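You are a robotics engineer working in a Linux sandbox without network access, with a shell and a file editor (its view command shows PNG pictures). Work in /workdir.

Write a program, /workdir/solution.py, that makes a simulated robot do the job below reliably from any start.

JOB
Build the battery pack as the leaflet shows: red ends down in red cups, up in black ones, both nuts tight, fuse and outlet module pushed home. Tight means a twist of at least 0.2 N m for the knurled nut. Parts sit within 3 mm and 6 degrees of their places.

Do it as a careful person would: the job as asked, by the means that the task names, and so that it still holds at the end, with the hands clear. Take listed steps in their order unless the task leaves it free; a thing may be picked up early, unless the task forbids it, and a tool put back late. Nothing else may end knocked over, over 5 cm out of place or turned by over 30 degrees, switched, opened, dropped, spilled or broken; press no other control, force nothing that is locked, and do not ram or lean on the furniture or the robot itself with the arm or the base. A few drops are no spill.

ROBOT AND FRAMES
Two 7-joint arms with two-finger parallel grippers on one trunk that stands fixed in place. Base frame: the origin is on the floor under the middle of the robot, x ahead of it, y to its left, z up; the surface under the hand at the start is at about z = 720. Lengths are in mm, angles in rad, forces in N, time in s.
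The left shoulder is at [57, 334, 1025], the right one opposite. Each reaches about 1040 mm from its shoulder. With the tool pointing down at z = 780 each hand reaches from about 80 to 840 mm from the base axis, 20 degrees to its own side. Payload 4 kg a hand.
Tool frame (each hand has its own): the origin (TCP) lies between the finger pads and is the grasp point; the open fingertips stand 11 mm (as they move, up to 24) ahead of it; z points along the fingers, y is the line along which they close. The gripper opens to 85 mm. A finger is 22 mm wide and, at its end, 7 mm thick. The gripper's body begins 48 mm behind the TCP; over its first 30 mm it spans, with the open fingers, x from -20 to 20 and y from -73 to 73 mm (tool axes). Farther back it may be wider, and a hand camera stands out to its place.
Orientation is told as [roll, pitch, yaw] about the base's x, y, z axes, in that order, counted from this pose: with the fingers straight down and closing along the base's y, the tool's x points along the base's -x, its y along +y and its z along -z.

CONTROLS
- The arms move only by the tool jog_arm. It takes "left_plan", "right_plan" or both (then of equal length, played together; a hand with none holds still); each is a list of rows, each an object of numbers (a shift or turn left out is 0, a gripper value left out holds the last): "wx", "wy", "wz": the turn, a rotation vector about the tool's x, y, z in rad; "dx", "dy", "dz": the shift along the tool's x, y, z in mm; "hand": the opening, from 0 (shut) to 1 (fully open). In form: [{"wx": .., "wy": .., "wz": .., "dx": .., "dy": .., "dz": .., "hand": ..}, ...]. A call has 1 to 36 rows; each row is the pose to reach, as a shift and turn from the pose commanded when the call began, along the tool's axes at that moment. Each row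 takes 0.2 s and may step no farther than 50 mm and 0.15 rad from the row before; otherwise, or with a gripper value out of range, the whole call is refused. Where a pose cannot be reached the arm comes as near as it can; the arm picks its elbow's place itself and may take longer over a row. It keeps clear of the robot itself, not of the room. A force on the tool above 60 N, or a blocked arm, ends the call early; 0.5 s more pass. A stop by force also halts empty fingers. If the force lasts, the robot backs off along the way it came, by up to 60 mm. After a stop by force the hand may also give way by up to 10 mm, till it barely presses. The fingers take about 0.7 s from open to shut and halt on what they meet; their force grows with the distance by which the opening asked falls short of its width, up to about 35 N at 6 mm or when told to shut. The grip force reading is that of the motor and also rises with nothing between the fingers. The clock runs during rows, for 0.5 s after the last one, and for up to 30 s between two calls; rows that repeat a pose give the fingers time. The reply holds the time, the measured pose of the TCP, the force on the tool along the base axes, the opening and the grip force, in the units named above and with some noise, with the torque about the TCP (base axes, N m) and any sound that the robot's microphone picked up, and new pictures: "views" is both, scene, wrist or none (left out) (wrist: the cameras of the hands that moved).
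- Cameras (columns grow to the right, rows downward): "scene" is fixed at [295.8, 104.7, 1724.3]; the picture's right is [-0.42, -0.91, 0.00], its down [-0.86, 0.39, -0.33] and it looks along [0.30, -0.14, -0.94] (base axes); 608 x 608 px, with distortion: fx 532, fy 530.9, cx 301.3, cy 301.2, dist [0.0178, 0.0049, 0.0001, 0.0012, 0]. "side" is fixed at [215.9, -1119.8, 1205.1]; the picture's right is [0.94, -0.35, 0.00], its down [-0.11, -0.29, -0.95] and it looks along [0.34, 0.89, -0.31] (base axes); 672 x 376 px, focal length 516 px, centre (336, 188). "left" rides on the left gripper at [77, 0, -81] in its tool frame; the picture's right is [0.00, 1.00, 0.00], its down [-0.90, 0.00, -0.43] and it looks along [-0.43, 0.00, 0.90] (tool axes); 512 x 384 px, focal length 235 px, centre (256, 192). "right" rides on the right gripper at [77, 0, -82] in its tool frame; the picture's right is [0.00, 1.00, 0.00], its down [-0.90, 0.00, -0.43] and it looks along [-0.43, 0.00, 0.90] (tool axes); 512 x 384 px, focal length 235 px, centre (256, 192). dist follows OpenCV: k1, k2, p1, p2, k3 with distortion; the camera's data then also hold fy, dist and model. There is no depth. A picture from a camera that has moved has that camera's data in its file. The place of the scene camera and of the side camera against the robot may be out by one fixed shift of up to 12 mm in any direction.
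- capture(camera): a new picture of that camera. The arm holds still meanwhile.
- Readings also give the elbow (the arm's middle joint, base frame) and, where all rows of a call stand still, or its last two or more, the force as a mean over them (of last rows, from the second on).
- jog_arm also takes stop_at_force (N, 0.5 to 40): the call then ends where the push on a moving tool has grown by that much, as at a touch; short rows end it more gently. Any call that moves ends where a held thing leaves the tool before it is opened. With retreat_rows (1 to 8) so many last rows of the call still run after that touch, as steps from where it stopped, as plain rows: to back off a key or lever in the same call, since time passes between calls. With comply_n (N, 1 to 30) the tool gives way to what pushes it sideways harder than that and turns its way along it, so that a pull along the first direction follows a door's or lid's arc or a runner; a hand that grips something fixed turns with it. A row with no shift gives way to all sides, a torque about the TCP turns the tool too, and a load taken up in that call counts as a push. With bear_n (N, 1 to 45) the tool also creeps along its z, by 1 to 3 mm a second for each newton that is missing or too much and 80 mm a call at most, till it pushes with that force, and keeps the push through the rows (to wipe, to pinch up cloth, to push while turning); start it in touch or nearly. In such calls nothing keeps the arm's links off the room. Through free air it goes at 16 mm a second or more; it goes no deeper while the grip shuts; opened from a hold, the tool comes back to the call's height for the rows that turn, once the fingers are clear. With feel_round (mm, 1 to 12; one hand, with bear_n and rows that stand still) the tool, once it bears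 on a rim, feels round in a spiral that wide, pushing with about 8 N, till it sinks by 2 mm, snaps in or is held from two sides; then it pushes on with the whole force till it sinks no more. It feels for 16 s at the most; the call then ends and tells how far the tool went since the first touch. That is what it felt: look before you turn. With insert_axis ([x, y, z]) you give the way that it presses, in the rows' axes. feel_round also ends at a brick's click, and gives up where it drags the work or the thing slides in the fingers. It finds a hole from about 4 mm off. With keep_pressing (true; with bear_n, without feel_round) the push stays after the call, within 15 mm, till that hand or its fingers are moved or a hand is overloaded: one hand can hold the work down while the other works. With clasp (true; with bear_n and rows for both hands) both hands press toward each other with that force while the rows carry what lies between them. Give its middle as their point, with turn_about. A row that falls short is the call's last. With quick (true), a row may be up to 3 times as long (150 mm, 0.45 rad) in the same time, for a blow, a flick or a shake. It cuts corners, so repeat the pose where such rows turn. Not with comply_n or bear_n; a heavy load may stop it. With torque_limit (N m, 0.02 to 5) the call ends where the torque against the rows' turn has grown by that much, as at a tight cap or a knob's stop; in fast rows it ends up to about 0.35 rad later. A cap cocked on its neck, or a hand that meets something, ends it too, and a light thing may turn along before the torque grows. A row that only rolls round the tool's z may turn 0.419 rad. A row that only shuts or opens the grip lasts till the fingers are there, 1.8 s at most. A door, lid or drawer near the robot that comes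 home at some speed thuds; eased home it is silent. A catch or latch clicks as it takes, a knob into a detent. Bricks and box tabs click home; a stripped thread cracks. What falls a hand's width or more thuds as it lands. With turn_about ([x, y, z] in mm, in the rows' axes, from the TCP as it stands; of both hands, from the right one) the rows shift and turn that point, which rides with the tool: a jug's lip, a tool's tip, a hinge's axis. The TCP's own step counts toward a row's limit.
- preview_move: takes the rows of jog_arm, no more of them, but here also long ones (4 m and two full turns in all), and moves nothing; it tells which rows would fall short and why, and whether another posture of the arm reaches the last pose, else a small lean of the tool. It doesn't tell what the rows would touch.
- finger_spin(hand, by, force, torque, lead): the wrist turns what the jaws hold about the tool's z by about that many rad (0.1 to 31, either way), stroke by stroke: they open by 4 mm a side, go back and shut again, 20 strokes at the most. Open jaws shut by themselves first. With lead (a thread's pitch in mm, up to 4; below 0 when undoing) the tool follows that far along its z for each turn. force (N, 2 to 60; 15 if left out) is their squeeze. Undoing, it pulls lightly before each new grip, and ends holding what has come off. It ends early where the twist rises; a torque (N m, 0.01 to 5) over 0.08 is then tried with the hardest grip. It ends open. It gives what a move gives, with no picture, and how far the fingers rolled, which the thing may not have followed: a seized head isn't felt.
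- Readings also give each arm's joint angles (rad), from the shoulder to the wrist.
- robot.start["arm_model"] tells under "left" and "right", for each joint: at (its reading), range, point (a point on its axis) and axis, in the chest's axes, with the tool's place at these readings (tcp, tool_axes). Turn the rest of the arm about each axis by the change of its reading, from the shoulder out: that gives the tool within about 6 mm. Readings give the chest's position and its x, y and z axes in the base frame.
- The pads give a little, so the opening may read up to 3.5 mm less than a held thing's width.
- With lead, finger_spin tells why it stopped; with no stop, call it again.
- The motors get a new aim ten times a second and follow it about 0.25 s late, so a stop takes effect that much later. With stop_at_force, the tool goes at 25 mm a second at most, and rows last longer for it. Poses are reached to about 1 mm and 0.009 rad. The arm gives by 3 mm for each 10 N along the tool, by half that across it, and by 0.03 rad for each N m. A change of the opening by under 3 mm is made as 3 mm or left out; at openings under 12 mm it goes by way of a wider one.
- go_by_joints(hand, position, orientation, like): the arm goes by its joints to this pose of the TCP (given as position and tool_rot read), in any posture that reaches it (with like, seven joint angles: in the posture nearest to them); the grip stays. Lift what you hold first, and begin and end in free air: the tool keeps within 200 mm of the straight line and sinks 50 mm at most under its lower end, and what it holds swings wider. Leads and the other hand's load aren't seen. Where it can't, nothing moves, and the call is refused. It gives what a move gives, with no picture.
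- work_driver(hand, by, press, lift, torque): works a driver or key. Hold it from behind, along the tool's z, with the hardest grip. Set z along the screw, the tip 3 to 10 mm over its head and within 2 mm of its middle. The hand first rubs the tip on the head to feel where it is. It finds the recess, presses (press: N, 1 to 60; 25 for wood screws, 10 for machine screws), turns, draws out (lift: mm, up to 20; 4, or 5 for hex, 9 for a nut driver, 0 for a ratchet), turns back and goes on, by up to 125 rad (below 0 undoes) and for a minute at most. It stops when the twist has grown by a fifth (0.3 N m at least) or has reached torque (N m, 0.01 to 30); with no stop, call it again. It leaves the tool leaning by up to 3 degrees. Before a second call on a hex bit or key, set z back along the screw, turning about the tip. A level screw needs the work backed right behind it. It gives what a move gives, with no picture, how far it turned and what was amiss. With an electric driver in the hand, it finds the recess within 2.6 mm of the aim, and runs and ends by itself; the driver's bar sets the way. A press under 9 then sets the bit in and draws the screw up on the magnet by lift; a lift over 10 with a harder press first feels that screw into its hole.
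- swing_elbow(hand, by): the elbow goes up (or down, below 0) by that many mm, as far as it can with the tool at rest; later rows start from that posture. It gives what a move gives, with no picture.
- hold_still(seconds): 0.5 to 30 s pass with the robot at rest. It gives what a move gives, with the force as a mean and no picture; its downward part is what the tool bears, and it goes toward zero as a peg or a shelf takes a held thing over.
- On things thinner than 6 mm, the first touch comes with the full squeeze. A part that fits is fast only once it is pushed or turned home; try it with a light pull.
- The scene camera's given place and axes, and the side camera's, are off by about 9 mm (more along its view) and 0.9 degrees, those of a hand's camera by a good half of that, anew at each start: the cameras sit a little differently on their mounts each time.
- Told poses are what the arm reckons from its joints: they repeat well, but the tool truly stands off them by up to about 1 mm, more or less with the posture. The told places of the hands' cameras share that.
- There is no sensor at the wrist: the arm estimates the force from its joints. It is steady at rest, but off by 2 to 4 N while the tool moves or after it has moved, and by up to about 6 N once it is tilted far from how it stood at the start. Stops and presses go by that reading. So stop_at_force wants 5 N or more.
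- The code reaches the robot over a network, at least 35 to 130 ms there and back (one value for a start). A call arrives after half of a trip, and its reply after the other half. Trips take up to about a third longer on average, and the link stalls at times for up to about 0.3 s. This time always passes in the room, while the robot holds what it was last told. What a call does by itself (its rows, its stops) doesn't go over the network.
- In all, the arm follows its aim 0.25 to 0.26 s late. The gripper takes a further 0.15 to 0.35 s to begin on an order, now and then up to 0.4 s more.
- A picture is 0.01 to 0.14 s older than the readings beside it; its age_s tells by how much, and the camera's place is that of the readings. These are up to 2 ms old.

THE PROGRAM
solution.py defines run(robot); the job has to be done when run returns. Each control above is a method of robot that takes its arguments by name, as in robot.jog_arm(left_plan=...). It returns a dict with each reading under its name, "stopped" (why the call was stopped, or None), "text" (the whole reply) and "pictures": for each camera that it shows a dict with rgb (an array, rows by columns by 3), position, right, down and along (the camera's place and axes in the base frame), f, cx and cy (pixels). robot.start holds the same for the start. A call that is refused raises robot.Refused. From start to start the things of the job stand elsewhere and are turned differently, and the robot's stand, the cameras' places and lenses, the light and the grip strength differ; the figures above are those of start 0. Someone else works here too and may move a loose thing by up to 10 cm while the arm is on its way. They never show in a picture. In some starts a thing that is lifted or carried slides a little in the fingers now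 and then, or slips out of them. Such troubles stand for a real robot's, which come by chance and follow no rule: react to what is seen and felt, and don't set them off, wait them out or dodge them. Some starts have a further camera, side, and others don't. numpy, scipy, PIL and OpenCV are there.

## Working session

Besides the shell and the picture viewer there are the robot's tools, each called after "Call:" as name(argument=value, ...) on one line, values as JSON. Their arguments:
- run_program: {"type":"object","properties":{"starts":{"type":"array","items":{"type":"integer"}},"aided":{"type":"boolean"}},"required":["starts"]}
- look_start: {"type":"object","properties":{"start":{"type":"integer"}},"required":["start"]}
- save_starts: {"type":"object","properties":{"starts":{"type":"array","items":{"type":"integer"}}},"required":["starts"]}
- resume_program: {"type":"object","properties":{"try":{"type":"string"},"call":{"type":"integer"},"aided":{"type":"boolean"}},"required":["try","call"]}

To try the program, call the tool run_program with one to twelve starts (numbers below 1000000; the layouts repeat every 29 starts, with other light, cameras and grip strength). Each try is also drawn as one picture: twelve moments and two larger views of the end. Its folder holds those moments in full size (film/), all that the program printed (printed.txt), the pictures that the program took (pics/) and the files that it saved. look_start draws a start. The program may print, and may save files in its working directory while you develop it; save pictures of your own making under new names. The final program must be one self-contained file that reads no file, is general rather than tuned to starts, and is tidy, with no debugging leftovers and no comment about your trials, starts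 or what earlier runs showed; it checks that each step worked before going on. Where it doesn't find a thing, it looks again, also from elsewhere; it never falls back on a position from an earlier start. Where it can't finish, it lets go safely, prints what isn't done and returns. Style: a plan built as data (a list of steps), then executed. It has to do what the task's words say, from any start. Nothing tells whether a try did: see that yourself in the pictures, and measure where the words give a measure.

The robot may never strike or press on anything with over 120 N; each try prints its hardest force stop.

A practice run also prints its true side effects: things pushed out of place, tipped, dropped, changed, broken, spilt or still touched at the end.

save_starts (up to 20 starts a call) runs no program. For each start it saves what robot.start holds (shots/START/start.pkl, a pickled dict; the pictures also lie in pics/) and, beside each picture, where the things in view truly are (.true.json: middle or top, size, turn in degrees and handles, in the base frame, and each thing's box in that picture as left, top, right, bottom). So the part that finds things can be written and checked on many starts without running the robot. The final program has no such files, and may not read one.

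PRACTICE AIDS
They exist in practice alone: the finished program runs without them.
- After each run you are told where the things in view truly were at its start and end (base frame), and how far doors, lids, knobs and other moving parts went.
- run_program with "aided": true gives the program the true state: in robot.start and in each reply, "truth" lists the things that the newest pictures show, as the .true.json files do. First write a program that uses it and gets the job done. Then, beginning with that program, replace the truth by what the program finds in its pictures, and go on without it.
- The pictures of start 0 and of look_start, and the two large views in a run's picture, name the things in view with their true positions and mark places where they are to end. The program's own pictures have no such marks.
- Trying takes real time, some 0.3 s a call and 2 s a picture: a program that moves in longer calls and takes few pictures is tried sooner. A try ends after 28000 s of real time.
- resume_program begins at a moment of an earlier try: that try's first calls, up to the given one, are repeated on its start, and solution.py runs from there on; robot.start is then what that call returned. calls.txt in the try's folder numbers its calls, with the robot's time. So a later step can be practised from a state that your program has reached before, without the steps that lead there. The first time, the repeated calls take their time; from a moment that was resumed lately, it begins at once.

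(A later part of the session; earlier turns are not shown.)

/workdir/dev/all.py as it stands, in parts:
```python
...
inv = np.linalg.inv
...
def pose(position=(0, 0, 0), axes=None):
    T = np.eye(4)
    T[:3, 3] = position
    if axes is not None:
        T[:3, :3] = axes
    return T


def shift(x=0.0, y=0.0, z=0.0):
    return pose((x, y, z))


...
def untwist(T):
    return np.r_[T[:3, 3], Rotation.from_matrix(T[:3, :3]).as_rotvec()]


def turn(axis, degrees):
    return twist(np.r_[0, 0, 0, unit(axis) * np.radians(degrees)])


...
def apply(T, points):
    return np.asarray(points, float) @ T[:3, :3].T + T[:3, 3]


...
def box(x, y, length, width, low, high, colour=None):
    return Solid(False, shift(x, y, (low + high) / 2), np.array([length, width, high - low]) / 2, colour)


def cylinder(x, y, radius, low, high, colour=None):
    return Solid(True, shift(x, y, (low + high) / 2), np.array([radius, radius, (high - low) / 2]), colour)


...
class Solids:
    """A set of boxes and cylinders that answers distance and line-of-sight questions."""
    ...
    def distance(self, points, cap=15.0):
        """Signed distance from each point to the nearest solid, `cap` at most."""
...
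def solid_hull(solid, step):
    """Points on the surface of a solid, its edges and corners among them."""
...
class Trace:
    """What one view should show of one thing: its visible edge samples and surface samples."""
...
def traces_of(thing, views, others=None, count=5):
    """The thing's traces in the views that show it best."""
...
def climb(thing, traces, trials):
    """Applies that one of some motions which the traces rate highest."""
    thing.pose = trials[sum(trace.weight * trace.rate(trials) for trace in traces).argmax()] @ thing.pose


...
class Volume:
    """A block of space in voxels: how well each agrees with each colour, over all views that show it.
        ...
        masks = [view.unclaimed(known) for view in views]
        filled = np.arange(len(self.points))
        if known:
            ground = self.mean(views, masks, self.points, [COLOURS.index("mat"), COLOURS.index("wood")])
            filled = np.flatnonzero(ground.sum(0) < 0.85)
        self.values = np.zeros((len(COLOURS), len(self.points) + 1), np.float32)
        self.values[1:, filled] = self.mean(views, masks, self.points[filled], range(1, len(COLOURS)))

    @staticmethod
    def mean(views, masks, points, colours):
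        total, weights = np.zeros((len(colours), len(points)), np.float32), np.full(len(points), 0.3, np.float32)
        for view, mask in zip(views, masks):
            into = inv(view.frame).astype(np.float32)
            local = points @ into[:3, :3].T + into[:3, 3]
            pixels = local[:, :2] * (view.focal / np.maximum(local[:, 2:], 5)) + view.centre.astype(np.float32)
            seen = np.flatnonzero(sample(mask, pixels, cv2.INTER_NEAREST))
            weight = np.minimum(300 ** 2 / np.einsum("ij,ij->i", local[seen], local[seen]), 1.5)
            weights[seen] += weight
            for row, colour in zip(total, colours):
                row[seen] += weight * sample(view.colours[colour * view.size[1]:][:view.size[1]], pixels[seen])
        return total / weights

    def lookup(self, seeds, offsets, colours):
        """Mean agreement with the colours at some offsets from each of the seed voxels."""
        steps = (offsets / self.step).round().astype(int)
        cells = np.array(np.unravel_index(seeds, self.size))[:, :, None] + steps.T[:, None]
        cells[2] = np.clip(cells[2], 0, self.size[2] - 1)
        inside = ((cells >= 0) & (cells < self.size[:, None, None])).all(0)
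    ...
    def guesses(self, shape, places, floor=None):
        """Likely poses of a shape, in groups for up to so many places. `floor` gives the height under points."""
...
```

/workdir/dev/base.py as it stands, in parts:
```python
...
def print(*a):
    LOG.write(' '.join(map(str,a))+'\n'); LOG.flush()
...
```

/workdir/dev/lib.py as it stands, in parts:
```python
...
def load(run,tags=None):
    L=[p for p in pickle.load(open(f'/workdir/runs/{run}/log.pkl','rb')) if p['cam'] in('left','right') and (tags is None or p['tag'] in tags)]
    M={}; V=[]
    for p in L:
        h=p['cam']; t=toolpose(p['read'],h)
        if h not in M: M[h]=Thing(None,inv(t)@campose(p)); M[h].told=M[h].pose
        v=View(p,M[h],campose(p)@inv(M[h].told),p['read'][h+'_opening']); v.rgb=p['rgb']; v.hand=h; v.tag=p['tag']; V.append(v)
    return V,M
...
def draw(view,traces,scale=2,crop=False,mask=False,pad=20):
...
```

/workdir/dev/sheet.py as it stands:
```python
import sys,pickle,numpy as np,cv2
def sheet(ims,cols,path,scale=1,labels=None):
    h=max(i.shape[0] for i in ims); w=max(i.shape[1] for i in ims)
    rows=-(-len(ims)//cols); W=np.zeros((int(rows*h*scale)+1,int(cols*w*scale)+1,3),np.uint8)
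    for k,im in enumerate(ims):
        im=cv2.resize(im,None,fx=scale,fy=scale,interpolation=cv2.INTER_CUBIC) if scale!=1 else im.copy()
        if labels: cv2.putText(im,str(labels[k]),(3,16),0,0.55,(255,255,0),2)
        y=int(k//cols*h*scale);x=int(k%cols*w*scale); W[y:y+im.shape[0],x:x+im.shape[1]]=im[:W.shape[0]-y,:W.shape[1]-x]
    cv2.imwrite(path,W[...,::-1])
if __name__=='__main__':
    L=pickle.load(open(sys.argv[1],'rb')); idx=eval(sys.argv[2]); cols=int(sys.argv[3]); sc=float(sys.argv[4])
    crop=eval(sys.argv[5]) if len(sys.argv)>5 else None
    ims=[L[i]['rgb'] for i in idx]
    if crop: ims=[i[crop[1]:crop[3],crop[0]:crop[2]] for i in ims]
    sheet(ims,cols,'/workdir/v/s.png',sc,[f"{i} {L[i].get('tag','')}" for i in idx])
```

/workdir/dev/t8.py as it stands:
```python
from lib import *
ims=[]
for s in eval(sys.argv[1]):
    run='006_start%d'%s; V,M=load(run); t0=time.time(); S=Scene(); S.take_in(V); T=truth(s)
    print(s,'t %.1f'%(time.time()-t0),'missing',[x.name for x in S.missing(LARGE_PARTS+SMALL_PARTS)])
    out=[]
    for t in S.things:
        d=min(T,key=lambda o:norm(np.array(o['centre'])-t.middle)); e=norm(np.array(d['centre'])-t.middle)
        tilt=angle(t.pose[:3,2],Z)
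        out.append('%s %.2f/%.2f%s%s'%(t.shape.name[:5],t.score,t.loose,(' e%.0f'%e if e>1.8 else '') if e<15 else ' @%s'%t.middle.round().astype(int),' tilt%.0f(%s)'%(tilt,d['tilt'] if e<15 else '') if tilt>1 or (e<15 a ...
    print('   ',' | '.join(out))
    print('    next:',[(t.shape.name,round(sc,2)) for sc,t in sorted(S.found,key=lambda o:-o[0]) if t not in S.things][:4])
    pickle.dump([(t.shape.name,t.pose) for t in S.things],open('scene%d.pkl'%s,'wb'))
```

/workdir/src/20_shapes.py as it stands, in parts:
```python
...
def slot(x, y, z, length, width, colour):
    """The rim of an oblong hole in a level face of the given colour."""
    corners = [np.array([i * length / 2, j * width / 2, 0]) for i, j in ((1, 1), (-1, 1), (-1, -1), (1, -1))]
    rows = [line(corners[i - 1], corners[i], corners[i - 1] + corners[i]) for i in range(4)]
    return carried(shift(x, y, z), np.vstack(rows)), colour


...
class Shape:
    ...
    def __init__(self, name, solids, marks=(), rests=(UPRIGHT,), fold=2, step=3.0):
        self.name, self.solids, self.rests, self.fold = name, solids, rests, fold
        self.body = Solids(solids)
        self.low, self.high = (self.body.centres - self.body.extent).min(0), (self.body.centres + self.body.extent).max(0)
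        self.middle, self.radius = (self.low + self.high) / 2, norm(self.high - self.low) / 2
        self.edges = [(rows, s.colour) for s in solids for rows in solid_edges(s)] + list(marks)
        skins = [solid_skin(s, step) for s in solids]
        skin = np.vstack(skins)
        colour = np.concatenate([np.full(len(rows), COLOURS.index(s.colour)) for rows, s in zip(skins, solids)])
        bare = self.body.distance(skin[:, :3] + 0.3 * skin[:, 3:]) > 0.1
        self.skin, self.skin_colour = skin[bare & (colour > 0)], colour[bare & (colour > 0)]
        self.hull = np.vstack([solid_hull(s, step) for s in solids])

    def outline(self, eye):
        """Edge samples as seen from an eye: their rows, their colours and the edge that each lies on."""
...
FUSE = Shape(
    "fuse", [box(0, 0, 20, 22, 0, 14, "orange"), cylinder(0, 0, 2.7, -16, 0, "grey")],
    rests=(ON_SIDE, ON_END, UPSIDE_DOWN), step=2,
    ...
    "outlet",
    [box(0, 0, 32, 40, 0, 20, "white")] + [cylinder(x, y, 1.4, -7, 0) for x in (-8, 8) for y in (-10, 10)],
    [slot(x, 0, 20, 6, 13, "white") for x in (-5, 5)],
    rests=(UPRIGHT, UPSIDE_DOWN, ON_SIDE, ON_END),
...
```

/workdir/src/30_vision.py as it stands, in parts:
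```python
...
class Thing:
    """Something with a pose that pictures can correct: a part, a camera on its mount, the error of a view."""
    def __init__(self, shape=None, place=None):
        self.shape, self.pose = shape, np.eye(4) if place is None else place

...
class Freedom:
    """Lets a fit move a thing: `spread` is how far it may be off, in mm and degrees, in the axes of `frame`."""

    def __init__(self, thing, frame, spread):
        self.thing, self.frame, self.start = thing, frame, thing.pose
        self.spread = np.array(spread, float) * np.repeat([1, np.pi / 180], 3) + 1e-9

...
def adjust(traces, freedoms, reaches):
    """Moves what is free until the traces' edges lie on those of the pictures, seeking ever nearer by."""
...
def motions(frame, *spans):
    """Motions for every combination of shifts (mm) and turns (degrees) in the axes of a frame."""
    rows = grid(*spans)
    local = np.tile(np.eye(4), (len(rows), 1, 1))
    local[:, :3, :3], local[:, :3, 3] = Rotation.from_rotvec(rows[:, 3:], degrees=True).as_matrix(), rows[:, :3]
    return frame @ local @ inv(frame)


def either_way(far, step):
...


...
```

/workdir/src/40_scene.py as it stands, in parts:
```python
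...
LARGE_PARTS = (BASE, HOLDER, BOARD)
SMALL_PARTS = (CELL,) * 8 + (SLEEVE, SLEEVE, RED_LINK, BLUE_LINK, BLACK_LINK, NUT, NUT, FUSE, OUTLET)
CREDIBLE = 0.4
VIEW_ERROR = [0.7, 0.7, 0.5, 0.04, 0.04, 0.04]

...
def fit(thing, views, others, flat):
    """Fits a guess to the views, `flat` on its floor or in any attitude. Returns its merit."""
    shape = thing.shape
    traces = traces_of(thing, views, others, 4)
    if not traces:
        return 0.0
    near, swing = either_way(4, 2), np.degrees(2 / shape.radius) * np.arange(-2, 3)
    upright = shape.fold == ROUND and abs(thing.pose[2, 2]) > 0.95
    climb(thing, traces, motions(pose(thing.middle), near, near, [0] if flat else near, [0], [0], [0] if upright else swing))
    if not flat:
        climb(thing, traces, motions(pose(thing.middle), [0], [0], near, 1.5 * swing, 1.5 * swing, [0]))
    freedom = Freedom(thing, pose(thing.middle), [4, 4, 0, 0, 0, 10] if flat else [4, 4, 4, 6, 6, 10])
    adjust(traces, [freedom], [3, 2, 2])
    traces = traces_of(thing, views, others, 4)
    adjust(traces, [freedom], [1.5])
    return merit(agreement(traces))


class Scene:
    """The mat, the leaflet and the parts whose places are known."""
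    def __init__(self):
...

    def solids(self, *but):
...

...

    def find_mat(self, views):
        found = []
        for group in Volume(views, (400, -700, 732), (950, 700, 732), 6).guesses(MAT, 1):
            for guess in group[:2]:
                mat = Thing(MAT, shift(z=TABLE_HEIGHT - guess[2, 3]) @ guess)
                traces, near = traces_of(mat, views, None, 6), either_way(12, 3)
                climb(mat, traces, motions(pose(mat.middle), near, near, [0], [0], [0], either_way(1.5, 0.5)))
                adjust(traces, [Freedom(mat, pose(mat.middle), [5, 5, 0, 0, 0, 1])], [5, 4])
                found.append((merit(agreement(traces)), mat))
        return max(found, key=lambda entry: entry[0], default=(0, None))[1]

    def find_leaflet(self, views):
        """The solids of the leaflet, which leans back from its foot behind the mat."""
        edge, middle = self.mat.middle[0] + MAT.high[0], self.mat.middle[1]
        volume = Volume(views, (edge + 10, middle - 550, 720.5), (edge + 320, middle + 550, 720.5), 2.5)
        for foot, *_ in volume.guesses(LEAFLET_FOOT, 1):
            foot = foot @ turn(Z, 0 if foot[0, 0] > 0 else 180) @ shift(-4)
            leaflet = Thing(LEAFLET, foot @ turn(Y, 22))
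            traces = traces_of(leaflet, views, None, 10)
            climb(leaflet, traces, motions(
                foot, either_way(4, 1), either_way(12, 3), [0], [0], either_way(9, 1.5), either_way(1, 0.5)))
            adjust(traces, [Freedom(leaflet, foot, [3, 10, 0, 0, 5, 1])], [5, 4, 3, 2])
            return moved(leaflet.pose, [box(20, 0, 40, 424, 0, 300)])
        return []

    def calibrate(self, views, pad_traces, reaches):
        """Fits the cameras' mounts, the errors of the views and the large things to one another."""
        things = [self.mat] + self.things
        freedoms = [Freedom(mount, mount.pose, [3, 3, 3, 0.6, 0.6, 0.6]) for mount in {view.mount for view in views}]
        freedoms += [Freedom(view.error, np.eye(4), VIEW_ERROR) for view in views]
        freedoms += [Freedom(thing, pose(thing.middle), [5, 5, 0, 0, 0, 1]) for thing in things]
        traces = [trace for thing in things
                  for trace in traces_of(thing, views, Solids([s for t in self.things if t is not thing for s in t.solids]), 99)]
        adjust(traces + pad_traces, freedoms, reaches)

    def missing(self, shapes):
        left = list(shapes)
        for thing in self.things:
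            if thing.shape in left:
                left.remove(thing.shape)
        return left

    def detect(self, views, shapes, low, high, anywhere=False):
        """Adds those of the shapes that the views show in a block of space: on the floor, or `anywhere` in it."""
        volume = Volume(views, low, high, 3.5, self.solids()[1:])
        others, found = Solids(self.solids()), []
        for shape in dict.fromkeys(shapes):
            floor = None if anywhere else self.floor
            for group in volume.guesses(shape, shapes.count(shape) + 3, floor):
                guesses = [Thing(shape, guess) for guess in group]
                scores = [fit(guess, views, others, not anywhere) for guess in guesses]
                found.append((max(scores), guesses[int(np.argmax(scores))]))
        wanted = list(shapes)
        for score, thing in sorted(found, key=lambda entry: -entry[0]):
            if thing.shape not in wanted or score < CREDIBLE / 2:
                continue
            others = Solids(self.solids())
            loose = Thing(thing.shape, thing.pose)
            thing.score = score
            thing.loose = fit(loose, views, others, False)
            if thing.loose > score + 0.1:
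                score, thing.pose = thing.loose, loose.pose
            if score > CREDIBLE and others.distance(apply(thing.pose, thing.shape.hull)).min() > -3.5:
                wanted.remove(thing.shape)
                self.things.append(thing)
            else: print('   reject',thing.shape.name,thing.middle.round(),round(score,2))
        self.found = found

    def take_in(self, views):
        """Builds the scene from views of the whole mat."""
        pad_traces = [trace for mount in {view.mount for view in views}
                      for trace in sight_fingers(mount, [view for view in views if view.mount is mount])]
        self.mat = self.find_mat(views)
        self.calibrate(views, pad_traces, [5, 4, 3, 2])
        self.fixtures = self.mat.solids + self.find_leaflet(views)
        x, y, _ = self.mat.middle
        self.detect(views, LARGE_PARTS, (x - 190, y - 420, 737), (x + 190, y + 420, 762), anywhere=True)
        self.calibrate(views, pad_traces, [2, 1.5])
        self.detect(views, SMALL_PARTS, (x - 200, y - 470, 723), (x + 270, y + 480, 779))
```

View /workdir/v/s.png

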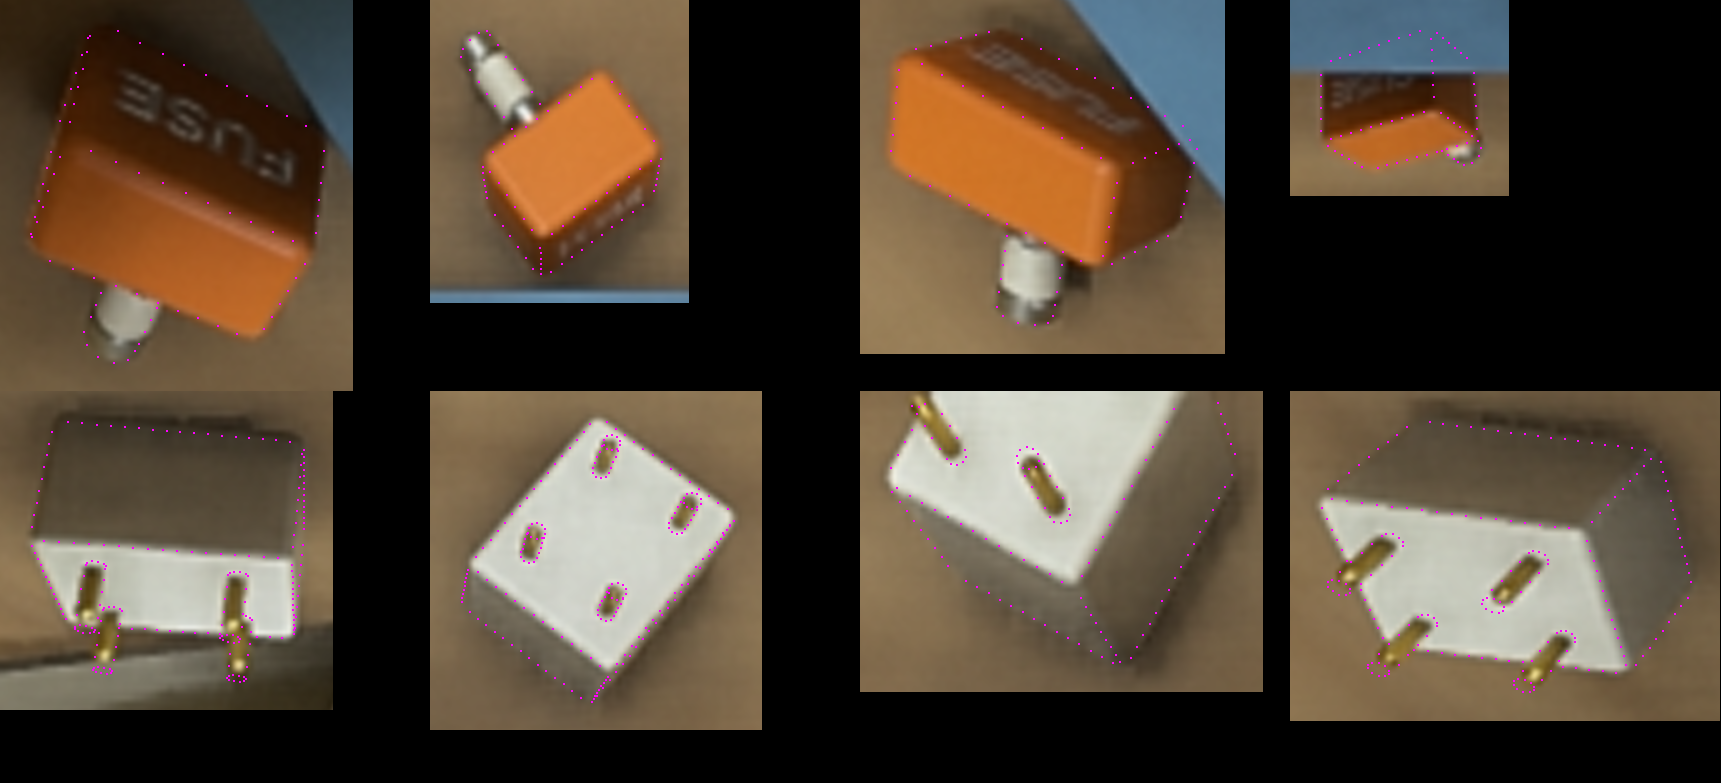

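```bash
cd /workdir; python - <<'EOF'
p='src/20_shapes.py'; s=open(p).read()
s=s.replace('[box(0, 0, 20, 22, 0, 14, "orange"), cylinder(0, 0, 2.7, -16, 0, "grey")]','[box(0, 0, 15.2, 21.2, 0, 14, "orange"), cylinder(0, 0, 2.5, -16.5, 0, "grey")]')
s=s.replace('[box(0, 0, 32, 40, 0, 20, "white")] + [cylinder(x, y, 1.4, -7, 0)','[box(0, 0, 29.5, 35.7, 0, 19.5, "white")] + [cylinder(x, y, 1.2, -9.7, 0)')
s=s.replace('[slot(x, 0, 20, 6, 13, "white") for x in (-5, 5)]','[slot(x, 0, 19.5, 5, 12, "white") for x in (-4.5, 4.5)]')
open(p,'w').write(s)
p='src/40_scene.py'; s=open(p).read()
s=s.replace("others.distance(apply(thing.pose, thing.shape.hull)).min() > -3.5","others.distance(apply(thing.pose, thing.shape.core)).min() > -1.5")
s=s.replace("(x - 200, y - 470, 723), (x + 270, y + 480, 779)","(x - 182, y - 470, 723), (x + 270, y + 480, 779)")
open(p,'w').write(s)
p='src/20_shapes.py'; s=open(p).read()
s=s.replace("        self.hull = np.vstack([solid_hull(s, step) for s in solids])\n","        self.hull = np.vstack([solid_hull(s, step) for s in solids])\n        self.core = self.skin[:, :3] - 2.5 * self.skin[:, 3:]\n")
open(p,'w').write(s)
EOF
cd dev; cat > t11.py <<'EOF'
from lib import *
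ims=[]
for s,idx in eval(sys.argv[1]):
    run='006_start%d'%s; V,M=load(run); t0=time.time(); S=Scene(); S.take_in(V); R=pickle.load(open('mounts.pkl','rb'))
    print(s,'missing',[x.name for x in S.missing(LARGE_PARTS+SMALL_PARTS)],S.mat.pose[:3,3],*[untwist(inv(R[run][h])@M[h].pose)*[1,1,1,57.3,57.3,57.3] for h in M])
    print(np.array([untwist(v.error.pose)[:3] for v in V]).T)
    for i in idx: ims.append(draw(V[i],[Trace(V[i],t,Solids(S.solids(t)[1:]),most=2000) for t in S.things]+[Trace(V[i],S.mat,most=2000)],2))
sheet(ims,2,'/workdir/v/s.png')
EOF
python t11.py "((0,(1,5)),(3,(0,4)),(8,(7,9)))"
```

```text
   reject black link [ 602. -222.  737.] 0.84
   reject blue link [ 749. -327.  737.] 0.48
   reject black link [ 600. -235.  737.] 0.31
0 missing ['blue link', 'black link'] [659.3  -39.74 720.  ] [ 0.64  0.99  0.58  0.15 -0.04 -0.1 ] [-1.33 -0.23  0.06 -0.07  0.04 -0.06]
[[-0.01 -0.37  0.73  1.19  0.51  0.64  0.97  1.08  0.32 -0.94 -1.   -0.96]
 [-0.3  -0.39 -1.35 -0.03  0.14 -0.7   1.1   0.92  0.17  1.28  0.85  0.93]
 [-0.09 -0.28 -0.15  0.35  0.28 -0.07  0.43  0.16 -0.03 -0.1   0.2   0.17]]
   reject black link [ 770. -442.  734.] 0.67
   reject nut [746.  60. 745.] 0.45
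   reject fuse [ 523. -483.  734.] 0.73
   reject nut [ 753. -440.  740.] 0.35
   reject nut [ 524. -478.  745.] 0.34
   reject black link [ 775. -442.  734.] 0.48
   reject nut [ 783. -440.  740.] 0.31
3 missing ['black link', 'nut', 'fuse'] [ 659.47 -140.04  720.  ] [ 1.47 -0.29 -0.52  0.2  -0.01  0.27] [ 0.14  0.2   0.31 -0.01 -0.06  0.27]
[[ 0.38 -0.17  0.27 -3.15  0.39 -0.51  0.23  0.03  0.37  0.21  0.65  0.05]
 [-1.41 -0.62  0.81 -2.5  -0.55 -1.43  0.3  -0.08  0.46  0.42  0.24  0.27]
 [ 1.33  1.89 -0.    0.37  1.32  1.07  0.84  1.    0.85  0.71  0.17  0.46]]
   reject base [721. -91. 789.] 0.65
   reject holder [550.  39. 748.] 0.37
   reject nut [ 585. -434.  744.] 0.73
   reject nut [ 579. -412.  749.] 0.54
   reject nut [ 612. -209.  740.] 0.33
   reject nut [725.  -9. 745.] 0.26
8 missing ['base', 'holder', 'cell', 'nut'] [ 660.39 -200.19  720.  ] [ 0.59 -0.86 -0.4   0.08 -0.03  0.17] [ 0.71  0.8  -0.02  0.07 -0.08  0.16]
[[-0.52 -0.21 -0.41 -2.   -1.48 -2.01 -0.78 -0.42  1.23  1.41  0.56  0.62]
 [-1.07 -0.44  0.4  -0.66 -0.15  0.36 -0.04 -0.19  0.6  -0.56 -0.43 -0.29]
 [ 0.27  0.06  0.01  0.15 -0.01 -0.4  -0.09 -0.26  0.31  0.21  0.31  0.38]]
```

View /workdir/v/s.png

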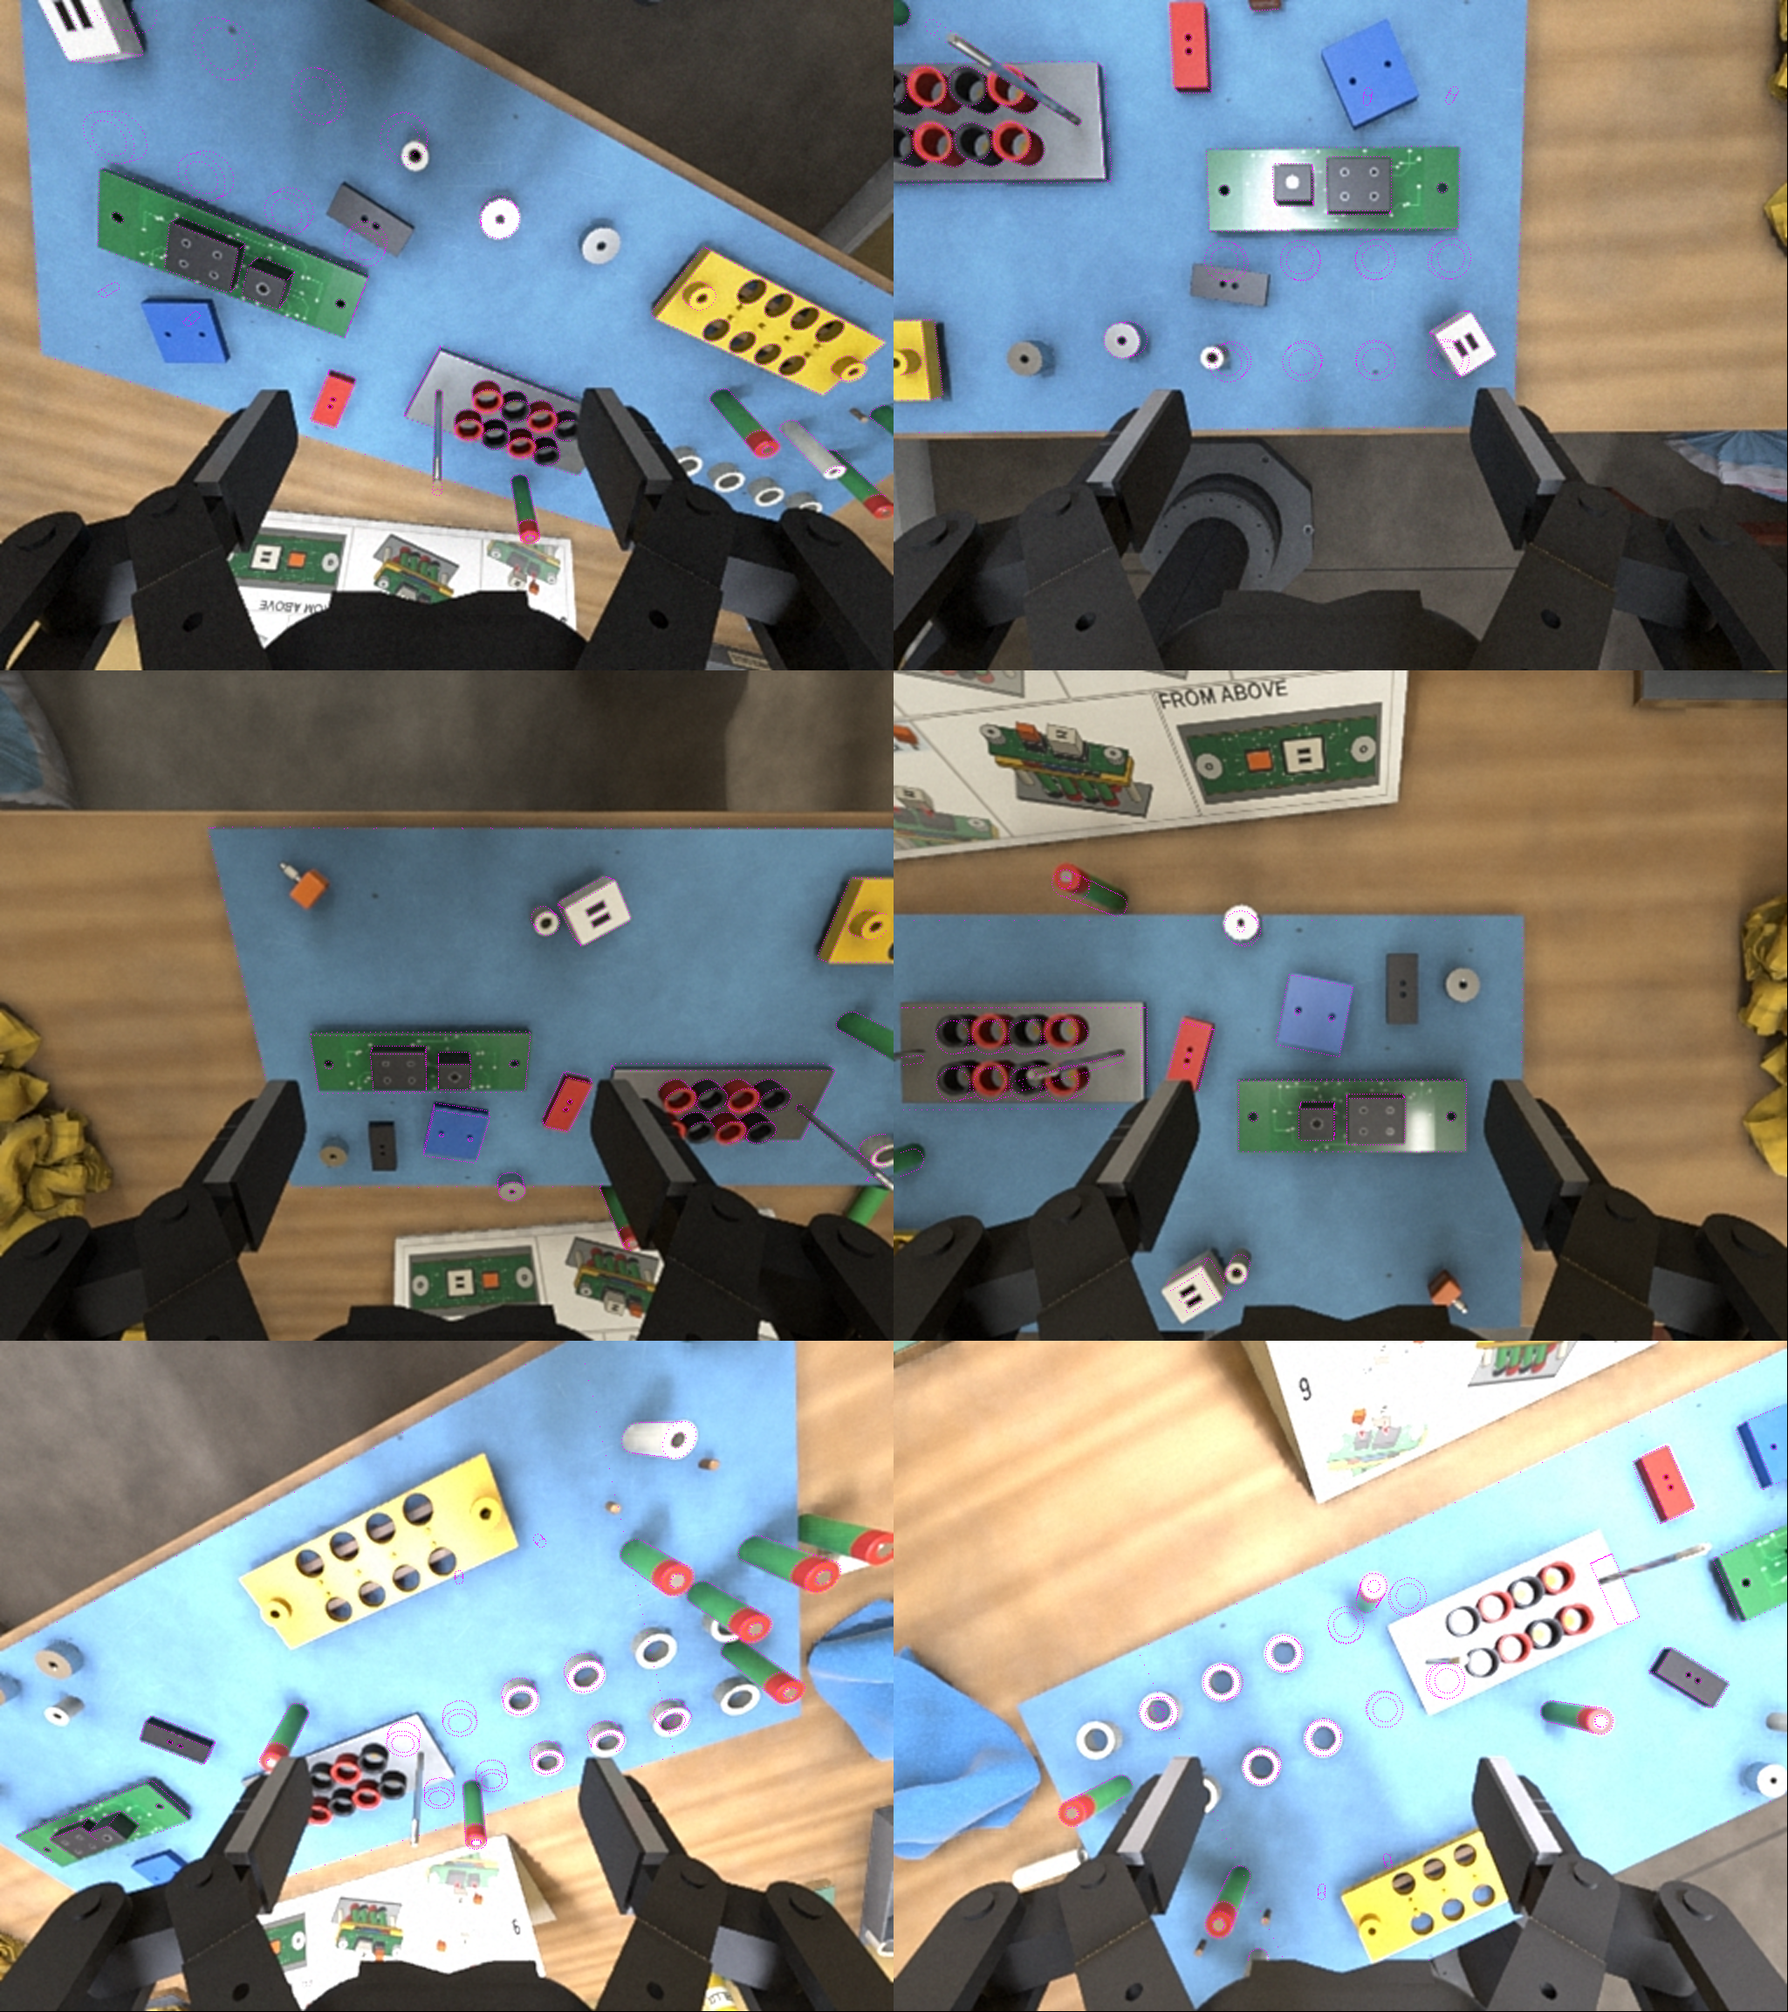

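```bash
cd /workdir; python - <<'EOF'
p='src/40_scene.py'; s=open(p).read()
a=s.index("    def find_mat"); b=s.index("    def find_leaflet")
s=s[:a]+'''    @staticmethod
    def find_mat(views):
        for guess, *_ in Volume(views, (400, -700, 732), (950, 700, 732), 6).guesses(MAT, 1):
            mat = Thing(MAT, shift(z=TABLE_HEIGHT - guess[2, 3]) @ guess @ turn(Z, 0 if guess[0, 0] > 0 else 180))
            for across, along, swing in ((18, 0, 3), (0, 210, 0), (9, 9, 1.5), (0, 120, 0), (6, 6, 1)):
                traces = traces_of(mat, views, None, len(views))
                climb(mat, traces, motions(
                    mat.pose, either_way(across, 3), either_way(along, 3), [0], [0], [0], either_way(swing, 0.5)))
            return mat
        return None

'''+s[b:]
a=s.index("    def calibrate"); b=s.index("    def missing")
s=s[:a]+'''    def calibrate(self, views, pad_traces, rounds):
        """Fits the cameras' mounts, the errors of the views and the things to one another.

        Each round is a reach in pixels and the share of its usual error that a view may have.
        """
        things = [self.mat] + self.things
        traces = [trace for thing in things for trace in traces_of(
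            thing, views, Solids(self.solids(thing)[len(self.fixtures):]), 12 if thing.shape.radius > 60 else 4)]
        freedoms = [Freedom(mount, mount.pose, [3, 3, 3, 0.6, 0.6, 0.6]) for mount in {view.mount for view in views}]
        freedoms += [Freedom(thing, pose(thing.middle), LOOSE if thing.askew else FLAT) for thing in things]
        for reach, share in rounds:
            errors = [Freedom(view.error, np.eye(4), share * VIEW_ERROR, np.eye(4)) for view in views]
            adjust(traces + pad_traces, freedoms + errors, [reach])

'''+s[b:]
s=s.replace("VIEW_ERROR = [0.7, 0.7, 0.5, 0.04, 0.04, 0.04]","VIEW_ERROR = np.array([0.6, 0.6, 0.4, 0.04, 0.04, 0.04])\nFLAT, LOOSE = (4, 4, 0, 0, 0, 10), (4, 4, 4, 6, 6, 10)")
s=s.replace("[4, 4, 0, 0, 0, 10] if flat else [4, 4, 4, 6, 6, 10]","FLAT if flat else LOOSE")
s=s.replace("self.calibrate(views, pad_traces, [5, 4, 3, 2])","self.calibrate(views, pad_traces, [(5, 0.02), (5, 0.02), (4, 0.05), (3, 0.1)])")
s=s.replace("self.calibrate(views, pad_traces, [2, 1.5])","self.calibrate(views, pad_traces, [(4, 0.05), (3, 0.1), (3, 0.2), (2, 0.4)])")
s+="        self.calibrate(views, pad_traces, [(2, 0.4), (2, 0.5), (1.5, 0.5)])\n"
s=s.replace("score, thing.pose = thing.loose, loose.pose","score, thing.pose, thing.askew = thing.loose, loose.pose, True")
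s=s.replace("            thing.score = score\n","            thing.score = score\n            thing.askew = anywhere\n")
open(p,'w').write(s)
p='src/30_vision.py'; s=open(p).read()
s=s.replace("self.shape, self.pose = shape, np.eye(4) if place is None else place","self.shape, self.pose, self.askew = shape, np.eye(4) if place is None else place, False")
s=s.replace('''    def __init__(self, thing, frame, spread):
        self.thing, self.frame, self.start = thing, frame, thing.pose''','''    def __init__(self, thing, frame, spread, usual=None):
        self.thing, self.frame, self.start = thing, frame, thing.pose if usual is None else usual''')
open(p,'w').write(s)
EOF
cd dev; sed -i 's/^    out=\[\]/    out=[]; R=pickle.load(open("mounts.pkl","rb")); print("  mat",S.mat.pose[:2,3],"%.2f"%np.degrees(S.mat.pose[1,0]),*[untwist(inv(R[run][h])@M[h].pose)*[1,1,1,57.3,57.3,57.3] for h in M],np.abs([untwist(v.error.pose)[:3] for v in V]).max(0))/' t8.py
(python t8.py "(0,1,2,3,4,8)" > o1.txt 2>&1 &  python t8.py "(9,13,14,16,17,21)" > o2.txt 2>&1; wait); cat o1.txt o2.txt
```

```text
0 t 19.3 missing []
  mat [659.42 -39.38] -0.11 [ 0.75  0.94  0.68  0.14 -0.06 -0.01] [-1.28 -0.22  0.12 -0.05  0.07  0.04] [0.82 1.22 0.46]
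    holde 0.76/0.76 | base 0.66/0.66 @[719 -40 788] | board 0.61/0.61 | black 0.84/0.85 | red l 0.84/0.89 | nut 0.77/0.78 @[ 562 -143  740] | outle 0.76/0.78 @[ 558 -391  747] | cell 0.71/0.70 | sleev 0.71/0.73 | cell 0.71/0.72 | nut 0.70/0.71 | sleev 0.70/0.74 | cell 0.69/0.67 | cell 0.68/0.67 | cell 0.66/0.67 | cell 0.64/0.63 tilt90(90) | cell 0.60/0.63 | cell 0.59/0.59 | blue  0.48/0.51 | fuse 0.46/0.52 @[ 812 -252  740] tilt90()
    next: [('nut', 0.5), ('red link', 0.49), ('cell', 0.45), ('nut', 0.42)]
1 t 20.8 missing []
  mat [660.95 -89.9 ] -0.02 [-0.95 -0.46  0.51  0.03  0.05  0.01] [ 1.01  0.07 -0.19  0.03 -0.04  0.02] [0.73 1.45 0.46]
    holde 0.78/0.78 | board 0.72/0.72 | base 0.67/0.67 @[721 -90 788] | red l 0.88/0.92 | nut 0.83/0.83 @[ 551 -180  740] | black 0.81/0.83 | blue  0.78/0.84 | nut 0.76/0.76 | cell 0.75/0.73 | sleev 0.72/0.76 | sleev 0.68/0.73 | fuse 0.67/0.68 @[ 855 -378  728] tilt90() | cell 0.67/0.68 | cell 0.67/0.67 | cell 0.64/0.65 | cell 0.64/0.64 | cell 0.63/0.62 | outle 0.55/0.57 @[ 893 -311  735] tilt180() | cell 0.55/0.59 | cell 0.54/0.60
    next: [('nut', 0.42), ('nut', 0.42), ('fuse', 0.4), ('red link', 0.38)]
2 t 20.9 missing []
  mat [660.04 -39.75] -0.12 [-0.85 -0.14  0.27  0.01  0.05  0.04] [ 0.53 -0.96  0.   -0.08 -0.05  0.02] [0.79 1.1  0.51]
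    holde 0.76/0.76 | board 0.72/0.72 | base 0.63/0.63 @[720 -40 788] | red l 0.86/0.87 | black 0.81/0.82 | blue  0.76/0.79 | sleev 0.74/0.75 | nut 0.70/0.70 @[ 790 -132  740] | cell 0.68/0.69 | sleev 0.67/0.69 | cell 0.67/0.67 | cell 0.67/0.67 | cell 0.65/0.66 | cell 0.64/0.64 | nut 0.64/0.64 | fuse 0.62/0.63 @[ 548 -235  740] tilt90() | cell 0.61/0.64 | cell 0.60/0.61 | cell 0.60/0.59 | outle 0.56/0.57 @[ 892 -236  735] tilt180()
    next: [('red link', 0.48), ('nut', 0.41), ('nut', 0.39), ('red link', 0.37)]
   reject nut [748.  59. 745.] 0.44
   reject nut [ 754. -440.  740.] 0.39
   reject nut [ 787. -441.  734.] 0.47
   reject nut [ 529. -477.  736.] 0.48
3 t 18.5 missing ['nut']
  mat [ 660.72 -140.1 ] 0.18 [ 1.35 -0.74  0.03  0.01 -0.08  0.03] [-0.25  0.22  0.29  0.02  0.05  0.09] [1.   0.98 0.33]
    holde 0.79/0.79 | board 0.70/0.70 e2 | base 0.66/0.66 @[ 721 -140  788] | red l 0.84/0.94 | black 0.83/0.87 | outle 0.77/0.83 @[ 542 -280  747] | cell 0.75/0.75 | blue  0.74/0.86 e2 | cell 0.73/0.72 | nut 0.71/0.74 | sleev 0.71/0.75 | cell 0.70/0.70 | cell 0.68/0.67 | cell 0.65/0.65 | cell 0.62/0.64 | cell 0.61/0.58 tilt90(90) | cell 0.60/0.64 | sleev 0.59/0.69 | fuse 0.57/0.68 @[ 524 -481  739] tilt93()
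    next: [('fuse', 0.56), ('nut', 0.44), ('black link', 0.43), ('cell', 0.42)]
4 t 19.8 missing []
  mat [659.72 -90.02] 0.05 [ 1.37  0.32 -0.    0.13 -0.05  0.01] [-0.8   0.32 -0.11  0.01  0.04  0.08] [0.95 1.8  0.43]
    board 0.72/0.72 | holde 0.72/0.72 | base 0.65/0.65 @[720 -90 788] | red l 0.88/0.92 | black 0.83/0.85 | nut 0.79/0.80 | outle 0.77/0.78 @[ 525 -321  747] | nut 0.76/0.77 @[ 563 -402  740] | sleev 0.75/0.78 | cell 0.74/0.75 | cell 0.72/0.71 | cell 0.70/0.68 | cell 0.69/0.68 | cell 0.69/0.69 | cell 0.68/0.68 | cell 0.66/0.70 | fuse 0.60/0.65 @[ 514 -174  740] tilt90() | cell 0.56/0.55 tilt90(90) | sleev 0.56/0.60 | blue  0.40/0.44
    next: [('black link', 0.48), ('cell', 0.41), ('nut', 0.4), ('red link', 0.38)]
   reject holder [550.  40. 749.] 0.36
   reject sleeve [694. 344. 728.] 0.74
8 t 21.9 missing ['holder']
  mat [660.38 -90.49] 0.19 [ 0.41 -0.98 -0.21 -0.   -0.01  0.03] [ 0.54  0.77  0.06  0.09 -0.06  0.05] [1.22 0.66 0.36]
    board 0.71/0.71 | base 0.66/0.66 @[721 -90 788] | black 0.85/0.86 | red l 0.82/0.90 | nut 0.81/0.81 @[ 516 -227  740] | outle 0.79/0.83 @[ 583 -423  747] | nut 0.76/0.77 | cell 0.75/0.73 | sleev 0.74/0.75 tilt90(90) | sleev 0.67/0.67 | fuse 0.62/0.59 @[ 527 -423  740] tilt90() | cell 0.58/0.58 | blue  0.56/0.62 | cell 0.56/0.56 | cell 0.53/0.54 | cell 0.53/0.53 | cell 0.50/0.50 | cell 0.47/0.48 | cell 0.41/0.41
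    next: [('sleeve', 0.74), ('nut', 0.47), ('nut', 0.43), ('black link', 0.37)]
9 t 18.1 missing []
  mat [ 660.21 -140.88] 0.09 [-0.57 -1.37 -0.18 -0.08  0.04  0.03] [ 1.31 -0.19  0.06 -0.03 -0.05  0.05] [1.43 1.87 0.2 ]
    holde 0.71/0.71 | board 0.70/0.70 | base 0.67/0.67 @[ 720 -140  788] | red l 0.89/0.92 | black 0.86/0.87 | nut 0.83/0.83 @[ 511 -231  740] | nut 0.81/0.81 | outle 0.80/0.80 @[ 559 -372  747] | blue  0.74/0.77 | cell 0.69/0.66 | cell 0.69/0.68 | cell 0.69/0.68 | cell 0.68/0.68 | cell 0.66/0.65 | sleev 0.65/0.68 | fuse 0.64/0.64 @[ 541 -272  740] tilt90() | cell 0.64/0.64 | cell 0.61/0.63 | cell 0.51/0.51 | sleev 0.50/0.53
    next: [('red link', 0.46), ('nut', 0.39), ('black link', 0.36), ('nut', 0.33)]
   reject cell [854. 312. 729.] 0.42
   reject cell [867. 313. 729.] 0.38
   reject cell [843. 312. 729.] 0.25
13 t 18.0 missing ['cell']
  mat [660.32  10.43] -0.13 [-0.49  0.42  0.07  0.09  0.03  0.03] [-0.54 -0.67 -0.23 -0.02  0.02  0.01] [1.36 1.02 0.61]
    holde 0.74/0.74 | board 0.73/0.73 | base 0.62/0.62 @[720  10 788] | black 0.88/0.88 | red l 0.85/0.90 | outle 0.84/0.84 @[ 532 -323  747] | blue  0.81/0.85 | sleev 0.75/0.79 | cell 0.71/0.71 | cell 0.69/0.69 | cell 0.69/0.68 | cell 0.68/0.67 | nut 0.68/0.69 @[550 -80 740] | sleev 0.68/0.71 | cell 0.67/0.67 | cell 0.66/0.65 | nut 0.65/0.66 | fuse 0.57/0.62 @[ 735 -332  740] tilt90() | cell 0.57/0.58 tilt90(90)
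    next: [('cell', 0.42), ('red link', 0.42), ('nut', 0.41), ('fuse', 0.41)]
14 t 19.4 missing []
  mat [659.64 -90.3 ] -0.04 [ 0.97  0.29  0.18  0.05 -0.04 -0.03] [-0.84 -0.48  0.2  -0.08  0.05  0.08] [0.42 1.17 0.12]
    board 0.73/0.73 | base 0.68/0.68 @[720 -91 788] | holde 0.50/0.50 | red l 0.87/0.90 | black 0.86/0.88 | nut 0.83/0.84 @[ 563 -193  740] | outle 0.79/0.80 @[ 513 -321  747] | nut 0.72/0.75 | sleev 0.71/0.70 tilt90(90) | cell 0.65/0.66 | cell 0.64/0.61 | cell 0.63/0.64 | blue  0.62/0.67 | cell 0.62/0.61 | cell 0.61/0.61 | cell 0.59/0.57 | cell 0.59/0.59 | cell 0.59/0.59 | sleev 0.56/0.62 | fuse 0.41/0.42 @[ 520 -228  740] tilt90()
    next: [('red link', 0.48), ('sleeve', 0.44), ('sleeve', 0.4), ('nut', 0.37)]
   reject cell [502. 180. 765.] 0.58
   reject sleeve [ 548. -532.  740.] 0.34
   reject sleeve [ 554. -530.  740.] 0.3
   reject sleeve [ 547. -399.  760.] 0.23
   reject sleeve [ 549. -389.  740.] 0.21
16 t 21.8 missing ['sleeve']
  mat [ 660.56 -189.77] -0.06 [-1.14 -0.98 -0.39 -0.04  0.07 -0.02] [ 1.66 -1.25 -0.08 -0.18 -0.17  0.02] [0.98 1.59 0.44]
    board 0.75/0.75 | base 0.71/0.70 @[ 721 -190  788] | holde 0.70/0.70 | red l 0.87/0.93 | black 0.86/0.87 | nut 0.83/0.88 @[ 549 -404  740] | outle 0.82/0.84 @[ 552 -518  747] | nut 0.81/0.82 | cell 0.73/0.73 | blue  0.73/0.79 | fuse 0.71/0.72 @[ 565 -456  740] tilt90() | cell 0.67/0.67 | cell 0.66/0.66 | cell 0.66/0.65 | cell 0.64/0.64 | cell 0.62/0.61 | sleev 0.60/0.64 | cell 0.59/0.56 | cell 0.57/0.58
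    next: [('cell', 0.58), ('black link', 0.52), ('black link', 0.52), ('red link', 0.47)]
17 t 20.4 missing []
  mat [660.31 -90.38] -0.04 [-0.77 -0.04 -0.19  0.06  0.07  0.03] [ 0.58 -0.96  0.39 -0.09 -0.03  0.05] [1.08 0.93 0.48]
    holde 0.75/0.75 | board 0.68/0.68 | base 0.66/0.66 @[720 -90 788] | outle 0.82/0.83 @[ 528 -423  747] | red l 0.82/0.84 | blue  0.80/0.83 | black 0.80/0.82 | nut 0.76/0.76 @[ 631 -164  740] | fuse 0.74/0.76 @[ 850 -422  728] tilt90() | nut 0.72/0.72 | cell 0.71/0.71 | cell 0.71/0.70 | cell 0.70/0.69 | cell 0.68/0.66 | cell 0.67/0.67 | cell 0.66/0.66 | sleev 0.65/0.73 | cell 0.65/0.67 | sleev 0.65/0.64 tilt90(90) | cell 0.54/0.76 tilt102(101)
    next: [('sleeve', 0.65), ('fuse', 0.5), ('black link', 0.44), ('nut', 0.41)]
   reject nut [742. 145. 745.] 0.43
   reject nut [ 756. -392.  733.] 0.7
   reject nut [ 572. -281.  745.] 0.36
   reject nut [ 787. -391.  734.] 0.53
21 t 20.4 missing ['nut']
  mat [659.82 -91.29] 0.16 [ 0.49 -0.51 -0.18  0.04 -0.    0.04] [-0.05  0.94  0.32  0.06  0.    0.03] [1.41 1.03 0.4 ]
    holde 0.79/0.79 e2 | board 0.69/0.69 e2 | base 0.62/0.62 @[720 -91 788] | red l 0.91/0.93 | black 0.88/0.89 | blue  0.85/0.90 | nut 0.79/0.79 e2 | cell 0.78/0.79 | outle 0.76/0.77 @[ 592 -408  747] | cell 0.72/0.71 | cell 0.71/0.72 e2 | cell 0.69/0.70 | cell 0.68/0.68 e2 | sleev 0.66/0.71 | fuse 0.65/0.66 @[ 567 -289  740] tilt90() | cell 0.65/0.66 | sleev 0.62/0.75 e2 | cell 0.57/0.58 e2 | cell 0.51/0.72 tilt85(85)
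    next: [('black link', 0.5), ('nut', 0.43), ('red link', 0.43), ('nut', 0.41)]
```

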